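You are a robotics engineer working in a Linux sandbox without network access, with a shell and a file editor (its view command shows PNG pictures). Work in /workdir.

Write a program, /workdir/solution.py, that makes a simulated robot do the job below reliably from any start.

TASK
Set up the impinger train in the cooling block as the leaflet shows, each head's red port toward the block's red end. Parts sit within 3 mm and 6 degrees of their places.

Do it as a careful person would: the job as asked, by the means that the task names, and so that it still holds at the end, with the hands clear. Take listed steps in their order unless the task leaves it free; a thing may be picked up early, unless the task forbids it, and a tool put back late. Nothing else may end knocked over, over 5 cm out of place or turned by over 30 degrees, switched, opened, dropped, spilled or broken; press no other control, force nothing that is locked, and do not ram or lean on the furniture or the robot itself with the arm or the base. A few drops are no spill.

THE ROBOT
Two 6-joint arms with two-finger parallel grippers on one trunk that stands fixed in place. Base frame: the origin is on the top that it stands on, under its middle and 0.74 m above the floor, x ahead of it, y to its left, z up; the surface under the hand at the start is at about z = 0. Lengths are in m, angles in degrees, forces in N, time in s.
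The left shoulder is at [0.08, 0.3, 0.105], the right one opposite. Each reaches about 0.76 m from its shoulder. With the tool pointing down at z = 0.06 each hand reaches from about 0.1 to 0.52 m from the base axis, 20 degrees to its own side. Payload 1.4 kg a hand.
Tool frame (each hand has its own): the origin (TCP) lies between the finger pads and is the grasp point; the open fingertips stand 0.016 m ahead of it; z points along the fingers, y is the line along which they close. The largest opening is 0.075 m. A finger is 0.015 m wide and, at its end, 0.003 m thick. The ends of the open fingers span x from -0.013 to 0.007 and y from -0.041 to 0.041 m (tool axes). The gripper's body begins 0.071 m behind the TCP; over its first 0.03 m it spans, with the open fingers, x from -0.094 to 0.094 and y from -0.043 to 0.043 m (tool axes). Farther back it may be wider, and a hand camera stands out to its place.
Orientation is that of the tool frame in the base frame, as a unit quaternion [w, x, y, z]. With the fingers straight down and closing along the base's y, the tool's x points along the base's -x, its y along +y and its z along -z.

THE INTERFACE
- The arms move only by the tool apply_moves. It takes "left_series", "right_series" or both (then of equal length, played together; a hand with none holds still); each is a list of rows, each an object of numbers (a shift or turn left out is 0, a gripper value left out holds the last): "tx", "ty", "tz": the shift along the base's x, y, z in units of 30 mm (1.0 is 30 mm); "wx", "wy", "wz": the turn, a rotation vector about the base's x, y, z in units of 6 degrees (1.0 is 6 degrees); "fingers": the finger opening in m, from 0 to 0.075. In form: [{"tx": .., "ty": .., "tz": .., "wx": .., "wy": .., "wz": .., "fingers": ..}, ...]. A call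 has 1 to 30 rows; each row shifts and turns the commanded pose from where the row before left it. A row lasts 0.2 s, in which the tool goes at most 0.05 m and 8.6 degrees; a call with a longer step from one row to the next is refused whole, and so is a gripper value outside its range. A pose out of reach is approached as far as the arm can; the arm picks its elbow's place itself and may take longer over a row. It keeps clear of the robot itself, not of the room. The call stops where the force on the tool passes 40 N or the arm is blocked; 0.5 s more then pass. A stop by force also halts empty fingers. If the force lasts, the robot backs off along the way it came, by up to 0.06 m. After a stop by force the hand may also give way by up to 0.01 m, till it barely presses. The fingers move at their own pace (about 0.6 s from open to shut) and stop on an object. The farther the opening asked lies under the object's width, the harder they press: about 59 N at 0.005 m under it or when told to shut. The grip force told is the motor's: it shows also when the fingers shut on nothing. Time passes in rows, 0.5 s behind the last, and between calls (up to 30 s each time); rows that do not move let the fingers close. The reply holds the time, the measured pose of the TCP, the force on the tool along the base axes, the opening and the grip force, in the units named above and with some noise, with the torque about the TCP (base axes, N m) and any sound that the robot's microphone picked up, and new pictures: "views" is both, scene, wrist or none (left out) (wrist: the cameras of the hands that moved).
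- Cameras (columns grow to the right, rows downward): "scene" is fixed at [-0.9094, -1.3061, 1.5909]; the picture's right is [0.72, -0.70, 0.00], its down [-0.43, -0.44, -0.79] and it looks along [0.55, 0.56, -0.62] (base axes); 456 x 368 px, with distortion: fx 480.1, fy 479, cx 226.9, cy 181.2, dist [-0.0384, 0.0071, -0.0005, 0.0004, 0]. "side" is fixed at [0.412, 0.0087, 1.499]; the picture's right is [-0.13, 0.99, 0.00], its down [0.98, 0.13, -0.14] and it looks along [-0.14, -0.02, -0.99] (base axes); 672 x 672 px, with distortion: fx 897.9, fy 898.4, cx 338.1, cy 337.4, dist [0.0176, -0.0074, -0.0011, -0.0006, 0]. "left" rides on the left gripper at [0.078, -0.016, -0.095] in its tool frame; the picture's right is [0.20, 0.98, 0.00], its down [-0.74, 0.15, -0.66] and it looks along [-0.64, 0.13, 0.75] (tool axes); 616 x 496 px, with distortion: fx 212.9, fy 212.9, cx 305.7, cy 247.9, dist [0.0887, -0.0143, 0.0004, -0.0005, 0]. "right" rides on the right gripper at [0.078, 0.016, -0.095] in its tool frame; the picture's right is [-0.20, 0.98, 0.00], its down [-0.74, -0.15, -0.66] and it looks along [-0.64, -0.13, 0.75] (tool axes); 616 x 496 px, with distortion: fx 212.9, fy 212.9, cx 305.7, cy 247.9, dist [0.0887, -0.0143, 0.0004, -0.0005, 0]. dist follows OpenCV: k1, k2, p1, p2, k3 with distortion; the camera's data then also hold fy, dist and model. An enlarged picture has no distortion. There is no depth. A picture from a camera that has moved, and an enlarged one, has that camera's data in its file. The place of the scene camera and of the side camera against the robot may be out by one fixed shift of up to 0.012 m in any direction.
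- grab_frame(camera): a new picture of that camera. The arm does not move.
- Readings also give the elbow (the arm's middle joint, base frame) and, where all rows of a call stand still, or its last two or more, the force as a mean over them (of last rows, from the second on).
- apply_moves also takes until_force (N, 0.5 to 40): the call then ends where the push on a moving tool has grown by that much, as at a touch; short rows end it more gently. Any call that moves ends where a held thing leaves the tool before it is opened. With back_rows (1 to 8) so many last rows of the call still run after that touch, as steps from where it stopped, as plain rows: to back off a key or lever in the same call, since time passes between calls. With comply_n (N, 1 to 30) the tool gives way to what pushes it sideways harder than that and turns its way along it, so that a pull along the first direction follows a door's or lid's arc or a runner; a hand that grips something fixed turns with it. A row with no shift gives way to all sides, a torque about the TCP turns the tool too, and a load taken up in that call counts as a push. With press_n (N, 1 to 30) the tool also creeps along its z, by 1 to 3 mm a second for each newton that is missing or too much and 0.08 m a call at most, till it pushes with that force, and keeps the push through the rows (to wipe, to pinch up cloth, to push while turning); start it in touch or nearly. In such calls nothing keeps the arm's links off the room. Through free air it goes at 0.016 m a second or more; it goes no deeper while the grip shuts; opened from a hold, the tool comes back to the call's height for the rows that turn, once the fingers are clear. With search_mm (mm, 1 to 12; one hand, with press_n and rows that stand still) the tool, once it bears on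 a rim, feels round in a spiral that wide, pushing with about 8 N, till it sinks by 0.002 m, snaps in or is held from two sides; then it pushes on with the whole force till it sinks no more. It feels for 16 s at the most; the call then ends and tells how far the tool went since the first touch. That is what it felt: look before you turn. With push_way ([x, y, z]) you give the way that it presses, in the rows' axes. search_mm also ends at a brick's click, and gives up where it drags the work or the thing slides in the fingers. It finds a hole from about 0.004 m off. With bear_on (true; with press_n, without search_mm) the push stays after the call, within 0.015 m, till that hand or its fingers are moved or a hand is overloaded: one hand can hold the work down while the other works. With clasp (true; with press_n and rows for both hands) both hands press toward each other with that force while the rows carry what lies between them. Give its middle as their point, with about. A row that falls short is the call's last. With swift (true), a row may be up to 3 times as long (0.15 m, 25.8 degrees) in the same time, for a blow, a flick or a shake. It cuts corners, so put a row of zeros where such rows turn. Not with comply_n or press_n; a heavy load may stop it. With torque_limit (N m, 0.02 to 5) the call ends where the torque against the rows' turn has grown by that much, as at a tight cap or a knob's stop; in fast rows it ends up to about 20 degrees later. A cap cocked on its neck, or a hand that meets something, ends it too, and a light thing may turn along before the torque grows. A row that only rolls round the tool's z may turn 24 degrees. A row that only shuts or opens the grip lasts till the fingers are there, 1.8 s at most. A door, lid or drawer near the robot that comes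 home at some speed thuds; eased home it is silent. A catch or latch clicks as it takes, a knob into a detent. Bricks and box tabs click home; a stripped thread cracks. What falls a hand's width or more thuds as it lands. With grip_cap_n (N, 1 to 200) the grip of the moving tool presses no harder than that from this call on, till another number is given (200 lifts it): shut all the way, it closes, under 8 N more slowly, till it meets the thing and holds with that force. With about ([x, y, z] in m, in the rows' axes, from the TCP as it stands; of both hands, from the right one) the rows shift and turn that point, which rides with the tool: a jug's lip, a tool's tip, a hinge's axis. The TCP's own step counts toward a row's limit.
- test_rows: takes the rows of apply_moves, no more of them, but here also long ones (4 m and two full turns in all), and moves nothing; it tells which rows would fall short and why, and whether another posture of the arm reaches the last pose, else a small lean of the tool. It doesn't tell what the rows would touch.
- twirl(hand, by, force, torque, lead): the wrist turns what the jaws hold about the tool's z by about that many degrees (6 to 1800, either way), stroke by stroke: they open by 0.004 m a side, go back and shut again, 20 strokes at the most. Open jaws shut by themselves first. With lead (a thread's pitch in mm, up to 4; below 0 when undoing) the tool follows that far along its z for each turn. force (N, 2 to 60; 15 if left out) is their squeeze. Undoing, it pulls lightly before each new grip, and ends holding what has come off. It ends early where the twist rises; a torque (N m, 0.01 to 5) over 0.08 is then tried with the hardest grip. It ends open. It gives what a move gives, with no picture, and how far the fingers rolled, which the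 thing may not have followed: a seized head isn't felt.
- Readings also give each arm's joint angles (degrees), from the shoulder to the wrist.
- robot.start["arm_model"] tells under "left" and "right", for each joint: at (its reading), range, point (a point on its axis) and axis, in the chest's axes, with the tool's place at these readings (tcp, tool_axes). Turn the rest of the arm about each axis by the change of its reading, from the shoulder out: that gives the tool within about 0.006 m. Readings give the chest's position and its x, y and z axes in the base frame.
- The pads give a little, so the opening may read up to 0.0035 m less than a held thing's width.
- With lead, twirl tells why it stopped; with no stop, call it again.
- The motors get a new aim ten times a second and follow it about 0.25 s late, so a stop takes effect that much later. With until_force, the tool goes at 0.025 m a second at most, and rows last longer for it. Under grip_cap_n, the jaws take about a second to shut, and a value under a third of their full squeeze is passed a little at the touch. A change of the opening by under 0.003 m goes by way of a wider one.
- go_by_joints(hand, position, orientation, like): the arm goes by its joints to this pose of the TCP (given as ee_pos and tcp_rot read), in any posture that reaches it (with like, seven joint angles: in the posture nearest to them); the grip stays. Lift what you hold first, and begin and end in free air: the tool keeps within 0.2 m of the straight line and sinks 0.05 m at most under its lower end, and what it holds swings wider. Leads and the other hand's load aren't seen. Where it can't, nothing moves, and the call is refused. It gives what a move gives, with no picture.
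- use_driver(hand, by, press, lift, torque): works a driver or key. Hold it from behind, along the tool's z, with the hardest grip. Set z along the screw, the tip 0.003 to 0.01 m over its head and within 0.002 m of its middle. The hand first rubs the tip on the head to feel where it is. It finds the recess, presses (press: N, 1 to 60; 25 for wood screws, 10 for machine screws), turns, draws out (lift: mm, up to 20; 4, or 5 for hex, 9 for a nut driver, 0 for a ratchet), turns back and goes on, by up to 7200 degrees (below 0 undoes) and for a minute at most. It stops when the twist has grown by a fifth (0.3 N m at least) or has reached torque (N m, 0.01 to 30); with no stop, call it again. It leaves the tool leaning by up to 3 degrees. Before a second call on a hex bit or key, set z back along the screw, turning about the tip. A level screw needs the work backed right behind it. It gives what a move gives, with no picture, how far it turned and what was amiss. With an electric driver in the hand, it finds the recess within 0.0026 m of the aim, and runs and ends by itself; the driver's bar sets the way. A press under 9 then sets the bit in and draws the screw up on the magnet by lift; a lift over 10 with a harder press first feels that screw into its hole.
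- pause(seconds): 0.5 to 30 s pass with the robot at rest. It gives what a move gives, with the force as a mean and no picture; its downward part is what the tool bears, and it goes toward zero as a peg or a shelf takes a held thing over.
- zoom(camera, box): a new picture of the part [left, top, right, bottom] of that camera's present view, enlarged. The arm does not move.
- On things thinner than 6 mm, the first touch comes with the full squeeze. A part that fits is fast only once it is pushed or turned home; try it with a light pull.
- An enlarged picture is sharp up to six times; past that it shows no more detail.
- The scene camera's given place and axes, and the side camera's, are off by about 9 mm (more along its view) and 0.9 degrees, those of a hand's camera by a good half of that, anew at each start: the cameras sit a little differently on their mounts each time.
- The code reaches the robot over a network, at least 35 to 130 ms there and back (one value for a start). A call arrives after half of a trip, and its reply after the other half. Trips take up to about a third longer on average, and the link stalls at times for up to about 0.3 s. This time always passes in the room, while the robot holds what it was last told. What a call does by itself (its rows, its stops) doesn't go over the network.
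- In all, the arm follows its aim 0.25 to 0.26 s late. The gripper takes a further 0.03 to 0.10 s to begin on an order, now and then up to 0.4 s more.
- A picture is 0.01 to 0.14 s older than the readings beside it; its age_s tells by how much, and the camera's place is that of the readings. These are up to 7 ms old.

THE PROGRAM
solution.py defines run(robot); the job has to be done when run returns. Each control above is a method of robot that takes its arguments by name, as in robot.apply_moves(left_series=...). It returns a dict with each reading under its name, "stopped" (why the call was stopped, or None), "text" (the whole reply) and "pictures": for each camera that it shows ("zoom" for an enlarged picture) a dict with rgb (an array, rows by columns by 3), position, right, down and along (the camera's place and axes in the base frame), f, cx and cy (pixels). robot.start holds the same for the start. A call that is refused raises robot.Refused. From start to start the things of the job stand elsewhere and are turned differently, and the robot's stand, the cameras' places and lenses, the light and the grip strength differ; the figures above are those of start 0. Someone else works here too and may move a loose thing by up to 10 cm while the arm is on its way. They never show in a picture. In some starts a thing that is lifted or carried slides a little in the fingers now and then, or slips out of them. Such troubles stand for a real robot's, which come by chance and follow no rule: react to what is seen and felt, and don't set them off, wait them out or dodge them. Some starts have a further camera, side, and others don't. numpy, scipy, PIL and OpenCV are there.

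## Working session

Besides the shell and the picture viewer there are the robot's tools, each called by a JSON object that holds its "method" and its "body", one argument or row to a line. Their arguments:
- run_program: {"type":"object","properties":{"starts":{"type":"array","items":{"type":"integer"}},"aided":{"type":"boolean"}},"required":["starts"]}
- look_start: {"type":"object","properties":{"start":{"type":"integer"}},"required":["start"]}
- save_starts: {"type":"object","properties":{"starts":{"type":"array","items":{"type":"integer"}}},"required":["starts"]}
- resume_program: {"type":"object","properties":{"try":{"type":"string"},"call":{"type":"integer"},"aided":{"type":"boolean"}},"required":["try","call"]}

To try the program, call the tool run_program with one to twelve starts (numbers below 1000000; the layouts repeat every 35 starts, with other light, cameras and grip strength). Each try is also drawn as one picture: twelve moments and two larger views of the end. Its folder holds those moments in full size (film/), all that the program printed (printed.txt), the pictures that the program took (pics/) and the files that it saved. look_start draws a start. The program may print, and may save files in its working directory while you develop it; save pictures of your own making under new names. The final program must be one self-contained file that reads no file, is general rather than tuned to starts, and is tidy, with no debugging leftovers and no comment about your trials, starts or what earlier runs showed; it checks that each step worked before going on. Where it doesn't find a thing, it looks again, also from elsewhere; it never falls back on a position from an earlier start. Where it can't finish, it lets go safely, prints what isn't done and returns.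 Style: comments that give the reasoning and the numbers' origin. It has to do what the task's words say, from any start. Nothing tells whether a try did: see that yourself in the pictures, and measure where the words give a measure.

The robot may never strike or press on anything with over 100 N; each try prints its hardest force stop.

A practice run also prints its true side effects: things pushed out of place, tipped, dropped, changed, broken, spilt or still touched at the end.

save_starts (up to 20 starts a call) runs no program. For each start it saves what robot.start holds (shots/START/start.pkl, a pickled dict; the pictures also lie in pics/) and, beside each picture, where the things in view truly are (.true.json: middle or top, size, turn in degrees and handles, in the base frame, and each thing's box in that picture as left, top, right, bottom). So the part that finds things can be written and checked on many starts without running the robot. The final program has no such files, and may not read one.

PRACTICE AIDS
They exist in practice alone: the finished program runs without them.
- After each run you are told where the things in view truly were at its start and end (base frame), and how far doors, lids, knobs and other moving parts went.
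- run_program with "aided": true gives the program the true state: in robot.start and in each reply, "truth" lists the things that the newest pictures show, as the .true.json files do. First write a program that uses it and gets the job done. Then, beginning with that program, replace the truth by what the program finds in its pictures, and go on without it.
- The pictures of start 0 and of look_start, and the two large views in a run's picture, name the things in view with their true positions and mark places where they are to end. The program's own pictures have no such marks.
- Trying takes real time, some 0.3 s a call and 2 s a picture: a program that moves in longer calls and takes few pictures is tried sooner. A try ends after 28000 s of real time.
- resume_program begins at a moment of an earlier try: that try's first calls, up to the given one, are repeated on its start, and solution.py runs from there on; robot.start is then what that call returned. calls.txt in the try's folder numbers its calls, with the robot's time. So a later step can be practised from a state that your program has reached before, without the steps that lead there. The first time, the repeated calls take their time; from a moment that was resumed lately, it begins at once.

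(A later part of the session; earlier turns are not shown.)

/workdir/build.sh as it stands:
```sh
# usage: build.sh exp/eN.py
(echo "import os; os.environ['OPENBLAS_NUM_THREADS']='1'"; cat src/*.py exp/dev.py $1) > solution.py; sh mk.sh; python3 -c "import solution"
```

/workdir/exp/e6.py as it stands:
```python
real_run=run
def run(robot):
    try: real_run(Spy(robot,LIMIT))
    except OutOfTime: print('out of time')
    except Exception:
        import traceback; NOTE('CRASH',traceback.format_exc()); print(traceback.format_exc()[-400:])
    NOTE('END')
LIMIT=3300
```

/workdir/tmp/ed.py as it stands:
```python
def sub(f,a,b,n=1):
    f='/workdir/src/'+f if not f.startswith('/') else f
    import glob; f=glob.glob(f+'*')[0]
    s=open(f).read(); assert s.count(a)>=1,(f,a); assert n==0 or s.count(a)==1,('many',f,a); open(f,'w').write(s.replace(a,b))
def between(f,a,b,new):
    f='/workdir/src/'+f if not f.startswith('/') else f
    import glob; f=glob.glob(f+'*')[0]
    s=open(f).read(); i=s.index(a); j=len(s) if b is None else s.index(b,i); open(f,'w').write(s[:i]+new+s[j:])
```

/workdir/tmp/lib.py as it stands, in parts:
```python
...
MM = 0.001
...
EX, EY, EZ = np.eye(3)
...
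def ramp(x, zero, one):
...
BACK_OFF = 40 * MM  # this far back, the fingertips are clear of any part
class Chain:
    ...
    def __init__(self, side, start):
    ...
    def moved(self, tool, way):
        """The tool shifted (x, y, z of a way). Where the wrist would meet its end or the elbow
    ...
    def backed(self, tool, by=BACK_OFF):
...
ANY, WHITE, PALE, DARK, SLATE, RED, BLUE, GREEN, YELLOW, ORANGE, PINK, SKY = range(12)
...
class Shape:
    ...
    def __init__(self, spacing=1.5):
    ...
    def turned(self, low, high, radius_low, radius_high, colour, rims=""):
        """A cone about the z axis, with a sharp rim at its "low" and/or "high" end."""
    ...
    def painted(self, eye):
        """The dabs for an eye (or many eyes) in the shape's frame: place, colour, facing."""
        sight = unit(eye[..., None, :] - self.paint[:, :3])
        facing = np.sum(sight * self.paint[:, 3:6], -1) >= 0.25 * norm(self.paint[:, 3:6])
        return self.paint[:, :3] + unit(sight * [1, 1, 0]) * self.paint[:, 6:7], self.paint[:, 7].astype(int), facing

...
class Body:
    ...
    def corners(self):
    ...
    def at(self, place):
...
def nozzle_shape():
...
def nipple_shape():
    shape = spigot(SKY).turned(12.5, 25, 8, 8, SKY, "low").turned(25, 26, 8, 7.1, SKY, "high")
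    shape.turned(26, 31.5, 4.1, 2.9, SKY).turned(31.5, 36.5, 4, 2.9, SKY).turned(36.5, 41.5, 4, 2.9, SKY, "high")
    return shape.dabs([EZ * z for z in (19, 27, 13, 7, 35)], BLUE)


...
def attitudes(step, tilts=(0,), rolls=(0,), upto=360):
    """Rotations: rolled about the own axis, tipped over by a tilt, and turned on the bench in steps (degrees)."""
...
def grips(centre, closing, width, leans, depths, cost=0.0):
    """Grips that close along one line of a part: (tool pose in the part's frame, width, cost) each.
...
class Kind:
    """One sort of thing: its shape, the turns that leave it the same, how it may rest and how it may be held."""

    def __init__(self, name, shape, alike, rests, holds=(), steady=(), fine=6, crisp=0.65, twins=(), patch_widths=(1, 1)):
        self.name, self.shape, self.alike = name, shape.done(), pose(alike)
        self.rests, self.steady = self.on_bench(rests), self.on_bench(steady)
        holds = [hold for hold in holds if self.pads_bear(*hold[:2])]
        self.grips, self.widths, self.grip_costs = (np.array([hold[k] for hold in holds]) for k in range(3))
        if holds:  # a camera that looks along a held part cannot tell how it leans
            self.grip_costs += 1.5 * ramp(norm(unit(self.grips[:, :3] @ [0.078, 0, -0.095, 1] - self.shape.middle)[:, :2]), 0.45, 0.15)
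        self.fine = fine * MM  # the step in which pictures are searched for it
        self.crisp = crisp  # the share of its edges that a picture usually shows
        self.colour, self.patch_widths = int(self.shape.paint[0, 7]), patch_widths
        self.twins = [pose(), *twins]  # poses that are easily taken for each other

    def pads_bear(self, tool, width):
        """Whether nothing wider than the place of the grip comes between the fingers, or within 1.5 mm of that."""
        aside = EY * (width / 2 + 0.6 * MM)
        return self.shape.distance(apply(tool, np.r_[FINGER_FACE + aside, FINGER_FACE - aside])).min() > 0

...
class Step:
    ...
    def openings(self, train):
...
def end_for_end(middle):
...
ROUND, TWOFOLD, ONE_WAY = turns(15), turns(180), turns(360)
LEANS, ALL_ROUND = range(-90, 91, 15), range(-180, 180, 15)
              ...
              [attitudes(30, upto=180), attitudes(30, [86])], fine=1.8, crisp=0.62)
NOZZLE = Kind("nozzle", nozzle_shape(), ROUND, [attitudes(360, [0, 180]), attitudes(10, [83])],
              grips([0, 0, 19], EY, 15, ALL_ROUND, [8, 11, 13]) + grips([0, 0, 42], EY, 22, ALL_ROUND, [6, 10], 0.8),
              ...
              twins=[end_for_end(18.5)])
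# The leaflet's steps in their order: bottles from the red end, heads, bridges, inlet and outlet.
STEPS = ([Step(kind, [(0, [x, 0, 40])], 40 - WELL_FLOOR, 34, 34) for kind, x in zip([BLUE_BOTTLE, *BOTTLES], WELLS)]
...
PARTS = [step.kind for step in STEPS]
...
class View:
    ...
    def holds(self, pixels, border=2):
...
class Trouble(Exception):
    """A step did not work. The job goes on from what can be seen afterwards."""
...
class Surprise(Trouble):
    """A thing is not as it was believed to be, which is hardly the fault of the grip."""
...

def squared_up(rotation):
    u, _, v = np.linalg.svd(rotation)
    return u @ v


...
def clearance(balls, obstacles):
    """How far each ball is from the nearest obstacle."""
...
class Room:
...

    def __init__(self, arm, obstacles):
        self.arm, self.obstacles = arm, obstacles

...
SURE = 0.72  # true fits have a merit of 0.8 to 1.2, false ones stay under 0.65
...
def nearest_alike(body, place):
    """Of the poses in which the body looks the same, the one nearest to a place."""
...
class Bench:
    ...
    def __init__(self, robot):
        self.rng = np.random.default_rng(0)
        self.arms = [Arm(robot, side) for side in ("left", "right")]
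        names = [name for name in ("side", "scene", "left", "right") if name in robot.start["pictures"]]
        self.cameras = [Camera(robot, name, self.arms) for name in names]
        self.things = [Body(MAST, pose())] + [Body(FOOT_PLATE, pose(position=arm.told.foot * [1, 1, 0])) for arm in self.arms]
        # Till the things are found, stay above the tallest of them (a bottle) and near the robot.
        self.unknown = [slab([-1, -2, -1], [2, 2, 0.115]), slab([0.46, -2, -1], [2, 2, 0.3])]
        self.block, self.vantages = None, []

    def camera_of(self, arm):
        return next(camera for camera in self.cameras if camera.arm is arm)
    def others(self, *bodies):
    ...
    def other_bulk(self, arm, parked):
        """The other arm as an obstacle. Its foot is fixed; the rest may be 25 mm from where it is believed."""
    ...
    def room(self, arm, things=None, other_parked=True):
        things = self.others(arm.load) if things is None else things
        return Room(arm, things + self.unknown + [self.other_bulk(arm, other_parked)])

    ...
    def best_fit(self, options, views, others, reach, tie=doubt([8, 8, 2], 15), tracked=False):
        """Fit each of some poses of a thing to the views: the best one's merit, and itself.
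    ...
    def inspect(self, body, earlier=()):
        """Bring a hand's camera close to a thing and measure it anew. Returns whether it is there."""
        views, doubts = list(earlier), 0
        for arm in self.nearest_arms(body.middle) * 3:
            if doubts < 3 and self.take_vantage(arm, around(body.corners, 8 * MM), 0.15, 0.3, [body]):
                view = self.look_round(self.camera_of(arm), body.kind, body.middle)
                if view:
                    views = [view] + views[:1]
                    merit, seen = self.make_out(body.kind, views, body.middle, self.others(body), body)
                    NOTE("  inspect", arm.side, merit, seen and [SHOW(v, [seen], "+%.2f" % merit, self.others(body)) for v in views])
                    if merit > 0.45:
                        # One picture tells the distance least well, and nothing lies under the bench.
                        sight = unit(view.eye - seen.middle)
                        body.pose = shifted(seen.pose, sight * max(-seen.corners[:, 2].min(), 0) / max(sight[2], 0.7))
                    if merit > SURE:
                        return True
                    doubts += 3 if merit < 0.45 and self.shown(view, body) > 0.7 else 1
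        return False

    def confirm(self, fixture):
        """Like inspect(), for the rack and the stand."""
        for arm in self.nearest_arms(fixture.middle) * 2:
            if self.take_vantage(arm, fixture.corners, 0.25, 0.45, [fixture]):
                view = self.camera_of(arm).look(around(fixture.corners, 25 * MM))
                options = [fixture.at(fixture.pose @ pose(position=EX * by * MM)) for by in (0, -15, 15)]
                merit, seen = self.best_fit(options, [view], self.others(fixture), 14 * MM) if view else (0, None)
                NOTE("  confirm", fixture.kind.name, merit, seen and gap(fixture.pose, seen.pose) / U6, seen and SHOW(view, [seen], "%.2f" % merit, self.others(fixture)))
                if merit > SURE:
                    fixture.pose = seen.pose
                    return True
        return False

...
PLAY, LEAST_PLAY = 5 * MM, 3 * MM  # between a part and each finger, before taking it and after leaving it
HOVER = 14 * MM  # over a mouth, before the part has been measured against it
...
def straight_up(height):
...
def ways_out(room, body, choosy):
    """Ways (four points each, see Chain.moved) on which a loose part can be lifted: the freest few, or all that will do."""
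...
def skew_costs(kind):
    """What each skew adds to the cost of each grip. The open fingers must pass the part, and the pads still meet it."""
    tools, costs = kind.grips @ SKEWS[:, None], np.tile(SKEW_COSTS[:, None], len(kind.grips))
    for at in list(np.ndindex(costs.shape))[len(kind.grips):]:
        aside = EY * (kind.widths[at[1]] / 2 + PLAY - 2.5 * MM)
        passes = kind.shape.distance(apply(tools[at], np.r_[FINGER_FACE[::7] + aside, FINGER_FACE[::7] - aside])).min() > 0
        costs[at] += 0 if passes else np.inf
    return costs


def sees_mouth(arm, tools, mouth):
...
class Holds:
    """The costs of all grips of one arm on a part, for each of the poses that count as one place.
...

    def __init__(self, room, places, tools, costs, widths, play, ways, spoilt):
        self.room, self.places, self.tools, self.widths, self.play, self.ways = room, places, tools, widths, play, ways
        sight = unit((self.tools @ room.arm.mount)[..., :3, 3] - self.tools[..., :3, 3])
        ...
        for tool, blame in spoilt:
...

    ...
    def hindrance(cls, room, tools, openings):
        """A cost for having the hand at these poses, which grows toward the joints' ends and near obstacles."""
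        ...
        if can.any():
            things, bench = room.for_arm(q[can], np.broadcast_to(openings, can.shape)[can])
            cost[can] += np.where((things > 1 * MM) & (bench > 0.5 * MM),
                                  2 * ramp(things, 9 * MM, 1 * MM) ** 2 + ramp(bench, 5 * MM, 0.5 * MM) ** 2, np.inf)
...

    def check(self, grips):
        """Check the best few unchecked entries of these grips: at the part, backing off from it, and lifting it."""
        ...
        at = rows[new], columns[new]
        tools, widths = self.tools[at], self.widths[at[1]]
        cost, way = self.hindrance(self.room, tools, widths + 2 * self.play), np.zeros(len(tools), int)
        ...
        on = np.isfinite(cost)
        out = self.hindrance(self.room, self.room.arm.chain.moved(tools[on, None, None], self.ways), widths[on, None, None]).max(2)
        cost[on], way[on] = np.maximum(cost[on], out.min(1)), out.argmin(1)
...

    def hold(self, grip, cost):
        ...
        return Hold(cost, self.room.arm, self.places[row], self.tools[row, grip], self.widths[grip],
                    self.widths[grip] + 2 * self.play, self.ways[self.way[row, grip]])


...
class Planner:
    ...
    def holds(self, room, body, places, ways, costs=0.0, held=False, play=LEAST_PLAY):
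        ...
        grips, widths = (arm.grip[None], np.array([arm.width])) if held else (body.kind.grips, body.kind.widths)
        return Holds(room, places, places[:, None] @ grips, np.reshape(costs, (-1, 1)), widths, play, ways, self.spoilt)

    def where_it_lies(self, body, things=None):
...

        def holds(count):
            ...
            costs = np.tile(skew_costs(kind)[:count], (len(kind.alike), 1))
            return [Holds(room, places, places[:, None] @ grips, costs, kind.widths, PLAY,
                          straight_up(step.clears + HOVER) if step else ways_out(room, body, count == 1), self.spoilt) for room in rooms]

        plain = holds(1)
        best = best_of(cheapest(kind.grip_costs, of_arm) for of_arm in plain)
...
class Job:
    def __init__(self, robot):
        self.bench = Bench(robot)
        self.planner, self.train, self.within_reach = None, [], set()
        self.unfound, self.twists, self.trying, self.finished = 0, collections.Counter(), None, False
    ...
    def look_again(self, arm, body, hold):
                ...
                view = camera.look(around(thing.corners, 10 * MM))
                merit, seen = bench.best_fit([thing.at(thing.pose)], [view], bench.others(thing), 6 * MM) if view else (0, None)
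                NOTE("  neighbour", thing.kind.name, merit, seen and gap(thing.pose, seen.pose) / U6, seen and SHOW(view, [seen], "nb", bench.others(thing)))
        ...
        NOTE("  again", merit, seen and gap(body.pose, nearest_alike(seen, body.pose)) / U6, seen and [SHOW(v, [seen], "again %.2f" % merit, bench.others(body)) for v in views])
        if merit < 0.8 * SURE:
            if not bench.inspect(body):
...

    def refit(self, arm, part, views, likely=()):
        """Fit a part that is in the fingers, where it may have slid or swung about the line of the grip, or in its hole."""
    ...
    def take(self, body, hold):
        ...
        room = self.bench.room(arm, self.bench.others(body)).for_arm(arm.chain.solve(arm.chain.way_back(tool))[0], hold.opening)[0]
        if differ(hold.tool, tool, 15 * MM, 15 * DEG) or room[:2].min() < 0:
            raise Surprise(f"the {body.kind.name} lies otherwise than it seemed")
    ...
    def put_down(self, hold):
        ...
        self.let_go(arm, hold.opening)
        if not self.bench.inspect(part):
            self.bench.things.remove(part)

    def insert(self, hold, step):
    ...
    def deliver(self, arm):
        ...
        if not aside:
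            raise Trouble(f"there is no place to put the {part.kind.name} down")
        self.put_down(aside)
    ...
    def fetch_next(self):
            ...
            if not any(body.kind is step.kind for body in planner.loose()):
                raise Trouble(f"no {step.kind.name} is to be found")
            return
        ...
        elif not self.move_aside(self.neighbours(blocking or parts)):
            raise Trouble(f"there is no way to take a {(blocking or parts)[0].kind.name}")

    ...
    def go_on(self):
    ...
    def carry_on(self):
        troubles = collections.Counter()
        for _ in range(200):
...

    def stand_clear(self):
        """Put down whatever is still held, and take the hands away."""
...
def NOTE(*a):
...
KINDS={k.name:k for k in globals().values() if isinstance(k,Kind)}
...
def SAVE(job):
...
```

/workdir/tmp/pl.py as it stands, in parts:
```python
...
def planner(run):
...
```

View /workdir/tmp/o.png

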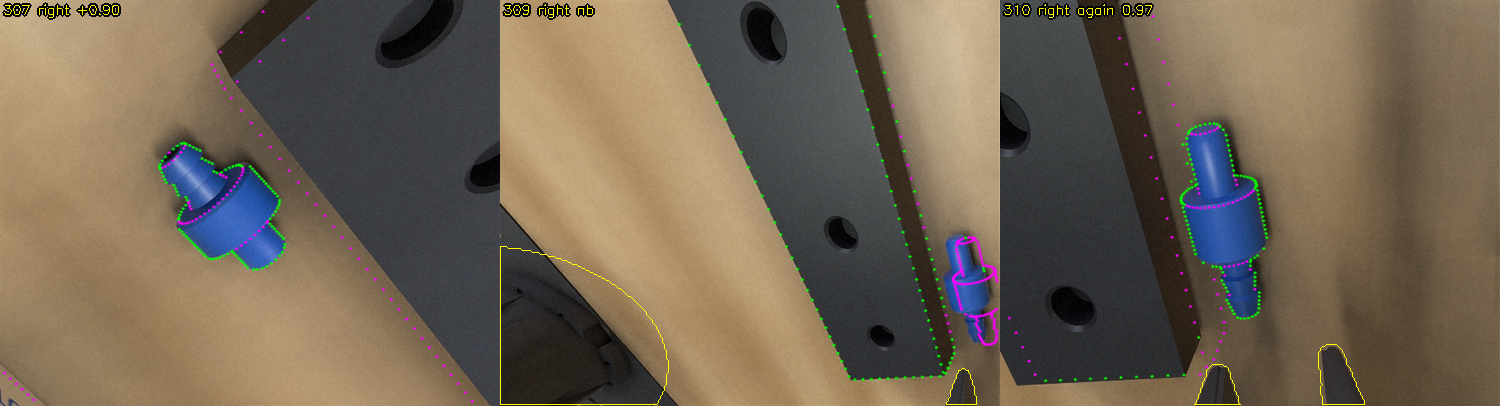

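```bash
cd /workdir/tmp; python3 - <<'E'
from ed import *
# shapes and grips
sub('30_','turned(12.5, 25, 8, 8, SKY, "low").turned(25, 26, 8, 7.1, SKY, "high")','turned(12.5, 25, 7.95, 7.95, SKY, "low").turned(25, 26, 7.95, 7, SKY, "high")')
sub('30_','crisp=0.65, twins=(), patch_widths=(1, 1)):','crisp=0.65, twins=(),\n                 patch_widths=(1, 1), least_opening=0):')
sub('30_','''        self.fine = fine * MM''','''        self.least_opening = least_opening * MM
        self.fine = fine * MM''')
between('30_','NOZZLE = Kind','# The leaflet','''# A fitting that has rolled against a wall leaves room for the fingers only at its ends.
BY_THE_ENDS = [hold for side in (1, -1) for hold in grips([0, 0, 21], EZ * side, 42, [0], [9, 11.5], 1.5)]
NOZZLE = Kind("nozzle", nozzle_shape(), ROUND, [attitudes(360, [0, 180]), attitudes(10, [82])],
              grips([0, 0, 19], EY, 15, ALL_ROUND, [8, 11, 13]) + grips([0, 0, 41.5], EY, 22, ALL_ROUND, [6, 10], 0.8) + BY_THE_ENDS,
              [attitudes(360), attitudes(30, [82])], fine=1.5, crisp=0.71)
# Fingers that leave the nipple's barb have to open wider than its collar, or that may wedge between them.
NIPPLE = Kind("nipple", nipple_shape(), ROUND, [attitudes(360), attitudes(10, [90])],
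              grips([0, 0, 19], EY, 16, ALL_ROUND, [7, 10, 13]) + grips([0, 0, 35.5], EY, 7.8, LEANS, [12], -0.3) + BY_THE_ENDS,
              [attitudes(360), attitudes(30, [90])], fine=1.5, twins=[end_for_end(19)], least_opening=20)
''')
# room
sub('55_','''    def __init__(self, arm, obstacles):
        self.arm, self.obstacles = arm, obstacles''','''    def __init__(self, arm, obstacles, slack=0.0):
        self.arm, self.obstacles, self.slack = arm, obstacles, slack''')
sub('60_','[self.other_bulk(arm, other_parked)])','[self.other_bulk(arm, other_parked)], self.slack)')
sub('60_','''        self.block, self.vantages = None, []
''','''        self.block, self.vantages = None, []
        self.slack = 0.0  # by how much a hand may seem to brush things, where nothing else is left to try
''')
sub('60_','''    def confirm(self''','''    def revisit(self, body):
        """Measure a part anew. If it is not there, it counts as missing from now on."""
        if not self.inspect(body):
            self.things.remove(body)

    def confirm(self''')
# holds
between('70_','    def __init__(self, room, places, tools, costs, widths, play','        sight = unit','''    def __init__(self, room, places, tools, costs, widths, openings, ways, spoilt, watched=None):
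        self.room, self.places, self.tools, self.widths, self.openings, self.ways = room, places, tools, widths, openings, ways
        self.watched = watched  # what the hand's camera has to see before the hand goes in
''')
between('70_','            cost[can] += np.where((things > 1','        return cost\n\n    def check','''            short = np.maximum(1 * MM - things, 0.5 * MM - bench).clip(0)
            cost[can] += np.where(short <= room.slack, short / MM, np.inf)
            cost[can] += 2 * ramp(things, 9 * MM, 1 * MM) ** 2 + ramp(bench, 5 * MM, 0.5 * MM) ** 2
''')
sub('70_','''    def check(self, grips):''','''    def hidden_share(self, tools):
        """How much of the watched part other things hide from the hand's camera at these poses."""
        points = self.watched.corners[::len(self.watched.corners) // 5, None]
        eyes = (tools @ self.room.arm.mount)[:, None, None, :3, 3]
        lines = points + (eyes - points) * np.linspace(0.15, 0.9, 14)[:, None]
        return (clearance(np.insert(lines, 3, 0, -1), self.room.obstacles).min(2) < 3 * MM).mean(1)

    def check(self, grips):''')
between('70_','        tools, widths = self.tools[at]','        out = self.hindrance','''        tools, widths, openings, chain = self.tools[at], self.widths[at[1]], self.openings[at[1]], self.room.arm.chain
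        cost, way = self.hindrance(self.room, tools, openings), np.zeros(len(tools), int)
        for share in (1, 0.45):
            on = np.isfinite(cost)
            cost[on] = np.maximum(cost[on], self.hindrance(self.room, chain.backed(tools[on], share * BACK_OFF), openings[on]))
        on = np.isfinite(cost)
        if self.watched:
            cost[on] += 3 * self.hidden_share(chain.backed(tools[on])) ** 2
''')
sub('70_','self.room.arm.chain.moved(tools[on','chain.moved(tools[on')
sub('70_','self.widths[grip] + 2 * self.play, self.ways','self.openings[grip], self.ways')
sub('70_','''        return Holds(room, places, places[:, None] @ grips, np.reshape(costs, (-1, 1)), widths, play, ways, self.spoilt)''','''        return Holds(room, places, places[:, None] @ grips, np.reshape(costs, (-1, 1)), widths,
                     body.kind.openings(widths, play), ways, self.spoilt)''')
between('70_','            return [Holds(room, places, places[:, None] @ grips, costs, kind.widths, PLAY','        plain = holds(1)','''            return [Holds(room, places, places[:, None] @ grips, costs, kind.widths, kind.openings(kind.widths, PLAY - room.slack / 2),
                          straight_up(step.clears + HOVER) if step else ways_out(room, body, count == 1), self.spoilt, body)
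                    for room in rooms]

''')
sub('30_','''    def pads_bear(self''','''    def openings(self, widths, play):
        return np.maximum(widths + 2 * play, self.least_opening)

    def pads_bear(self''')
# job
sub('80_','''[view], bench.others(thing), 6 * MM) if view''','''[view], bench.others(thing), 6 * MM, tracked=True) if view''')
sub('80_','''                if merit > SURE:
                    thing.pose = seen.pose
        view''','''                if merit > (SURE if thing.kind in PARTS else 0.55):
                    thing.pose = seen.pose
        view''')
between('80_','        if merit < 0.8 * SURE:','    def refit','''        if merit > 0.8 * SURE:
            body.pose = nearest_alike(seen, body.pose)
        elif body is not self.revisited:  # else a look from elsewhere has just shown it, and has to do
            self.revisited = body
            bench.revisit(body)
            raise Surprise(f"the {body.kind.name} was not where it had been")
        self.revisited = None

''')
sub('80_','''        self.planner, self.train, self.within_reach = None, [], set()''','''        self.planner, self.train, self.within_reach, self.revisited = None, [], set(), None''')
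sub('80_','room[:2].min() < 0:','room[:2].min() < -self.bench.slack:')
sub('80_','''        if not self.bench.inspect(part):
            self.bench.things.remove(part)
''','''        self.bench.revisit(part)
''')
sub('80_','''            raise Trouble(f"there is no way to take''','''            for body in blocking or parts:
                bench.revisit(body)
            raise DeadEnd(f"there is no way to take''')
sub('80_','raise Trouble(f"there is no place to put','raise DeadEnd(f"there is no place to put')
between('80_','        troubles = collections.Counter()','    def stand_clear','''        troubles = collections.defaultdict(list)
        for _ in range(200):
            if self.finished:
                break
            so_far, self.trying = troubles[len(self.train)], None
            # Things are known to 2 to 4 mm, so a gap that seems too narrow by that much is still worth a try.
            self.bench.slack = min(sum(isinstance(trouble, DeadEnd) for trouble in so_far), 2) * 2 * MM
            try:
                self.go_on()
            except Trouble as trouble:
                NOTE("TROUBLE", trouble)
                if self.trying is not None:
                    self.planner.spoilt.append((self.trying, trouble.blame))
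                so_far.append(trouble)
                if sum(2 if isinstance(trouble, DeadEnd) else 1 for trouble in so_far) > 14:
                    raise
            SAVE(self)

''')
sub('80_','raise Trouble(f"no {step.kind.name} is to be found")','raise DeadEnd(f"no {step.kind.name} is to be found")')
sub('50_','''def squared_up''','''class DeadEnd(Trouble):
    """No way on was found."""


def squared_up''')
E
cd ..; sh build.sh exp/e6.py; cd tmp; cat dry.sh; python3 -c "
from lib import *
import lib_old as o
for k in('nozzle','nipple'):
  print(collections.Counter(np.round(KINDS[k].widths/MM).tolist()),collections.Counter(np.round(o.KINDS[k].widths/MM).tolist()))
"; timeout 500 bash dry.sh 14 31 19 | tail -20 | cut -c1-250
```

```text
export OPENBLAS_NUM_THREADS=1
ALL="016_start0 017_start1 016_start2 016_start3 015_start4 017_start5 016_start6 016_start7 017_start8 017_start9 016_start10 016_start11 017_start12 016_start13 017_start14 017_start15 017_start16 017_start17 017_start18 020_start19 020_start20 020_start21 020_start22 020_start23 020_start24 020_start25 015_start26 020_start27 020_start28 020_start29 015_start30 010_start31 020_start32 020_start33"
if [ $# -gt 0 ]; then L=""; for n in "$@"; do L="$L $(echo $ALL | tr ' ' '\n' | grep "start$n\$")"; done; else L=$ALL; fi
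echo $L | tr ' ' '\n' | xargs -P2 -n1 python3 t33.py > a.txt 2>&1
grep -v "^ " a.txt | sed 's/B.32([0-9.]*) #[1-4] //g; s/\(\[[^]]*\]\)\( \1\)*/\1/g; s/^0.._start//'
Counter({22.0: 48, 15.0: 39, 42.0: 4}) Counter({22.0: 48, 15.0: 43})
Counter({16.0: 72, 8.0: 7, 42.0: 4}) Counter({16.0: 72, 8.0: 11})
14 OK 28s Ur13(5.3 c3) v Hl42(2.2) #5 T Hr42(3.4) #6(3.0) T Hr42(3.8) v Hl42(3.3) #7(3.1) T Hr6(4.4) v Hr42(3.2) #8(3.0) T Ur13(0.5) #9 Ur13(0.7) #10 Ul13(3.6) #11 Zl22(3.9 c2) #12 Nr8(1.5) #13
31 OK 41s Ul13(7.9) v Zl22(4.2 c4) v Hr6(5.1) v Hl21(3.4) #5(2.2) T Hr42(5.1) v Hr42(3.0) #6 T T Hr6(5.3) v Hl21(3.9) #7(2.6) T Hl6(4.9) v Hr42(2.6) #8 T Ul13(0.4) #9 Ul13(0.4) #10 Ul13(3.8) #11 Zl22(1.4) #12 Nr8(1.4) #13
19 OK 35s Hr6(5.5 c2) v Hr42(1.6) #5 Hr6(4.9) v Hr42(2.9) #6(2.8) T Hr6(6.4 c3) v Hl42(3.3) #7(3.1) T Hr6(7.7) v Hr42(3.2) #8(2.9) T Ur13(0.6) #9 Ur13(1.1) #10 Ur13(3.1) v Ur57(2.8) #11 Zr22(1.4) #12 Nr8(1.5) #13
```

```bash
cd /workdir/tmp; python3 - <<'E'
from ed import *
sub('30_',''' + grips([0, 0, 35.5], EY, 7.8, LEANS, [12], -0.3) + BY_THE_ENDS,''',''' + BY_THE_ENDS
              + grips([0, 0, 35], EY, 7.8, LEANS, [12], -0.3) + grips([0, 0, 36.5], EY, 7.8, [-75, -60, -45, 45, 60, 75], [12], -0.2),''')
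sub('80_','''                merit, seen = bench.best_fit([thing.at(thing.pose)], [view], bench.others(thing), 6 * MM, tracked=True) if view else (0, None)
''','''                fixture = thing.kind not in PARTS
                merit, seen = bench.best_fit([thing.at(thing.pose)], [view], bench.others(thing), 6 * MM, tracked=fixture) if view else (0, None)
''')
sub('80_','(SURE if thing.kind in PARTS else 0.55)','(0.55 if fixture else SURE)')
E
cd ..; sh build.sh exp/e6.py; cd tmp; python3 -c "
from lib import *
print(collections.Counter(np.round(NIPPLE.widths/MM).tolist()))
"; timeout 500 bash dry.sh 1 2 | tail -20 | cut -c1-250
```

```text
Counter({16.0: 72, 8.0: 11, 42.0: 4})
2 OK 25s Ur13(1.5) v Hr6(3.5) v Hl42(2.3) #5 T Hr42(3.3) v Hr42(2.9) #6(2.8) T Hr42(3.2) v Hr42(2.9) #7(2.8) T Hr6(4.6) v Hr42(2.5) #8 T Ur13(0.5) #9 Ur13(0.7) #10 Ur57(2.8) #11 Zl22(1.4) #12 Nr8(2.8 c4) #13
1 OK 34s Hr42(3.1) #5(2.8) T Hr42(3.0) v Hl42(2.8) #6(2.6) T Hr6(4.9) v Hr42(1.9) #7 Hl6(5.6) v Hr42(3.2) #8(3.0) T Ur13(0.9) #9 Ur57(2.8) #10 Ur57(4.6 c4) #11 Zr22(4.8) v Zl22(2.5) #12 Nr8(2.2) #13
```

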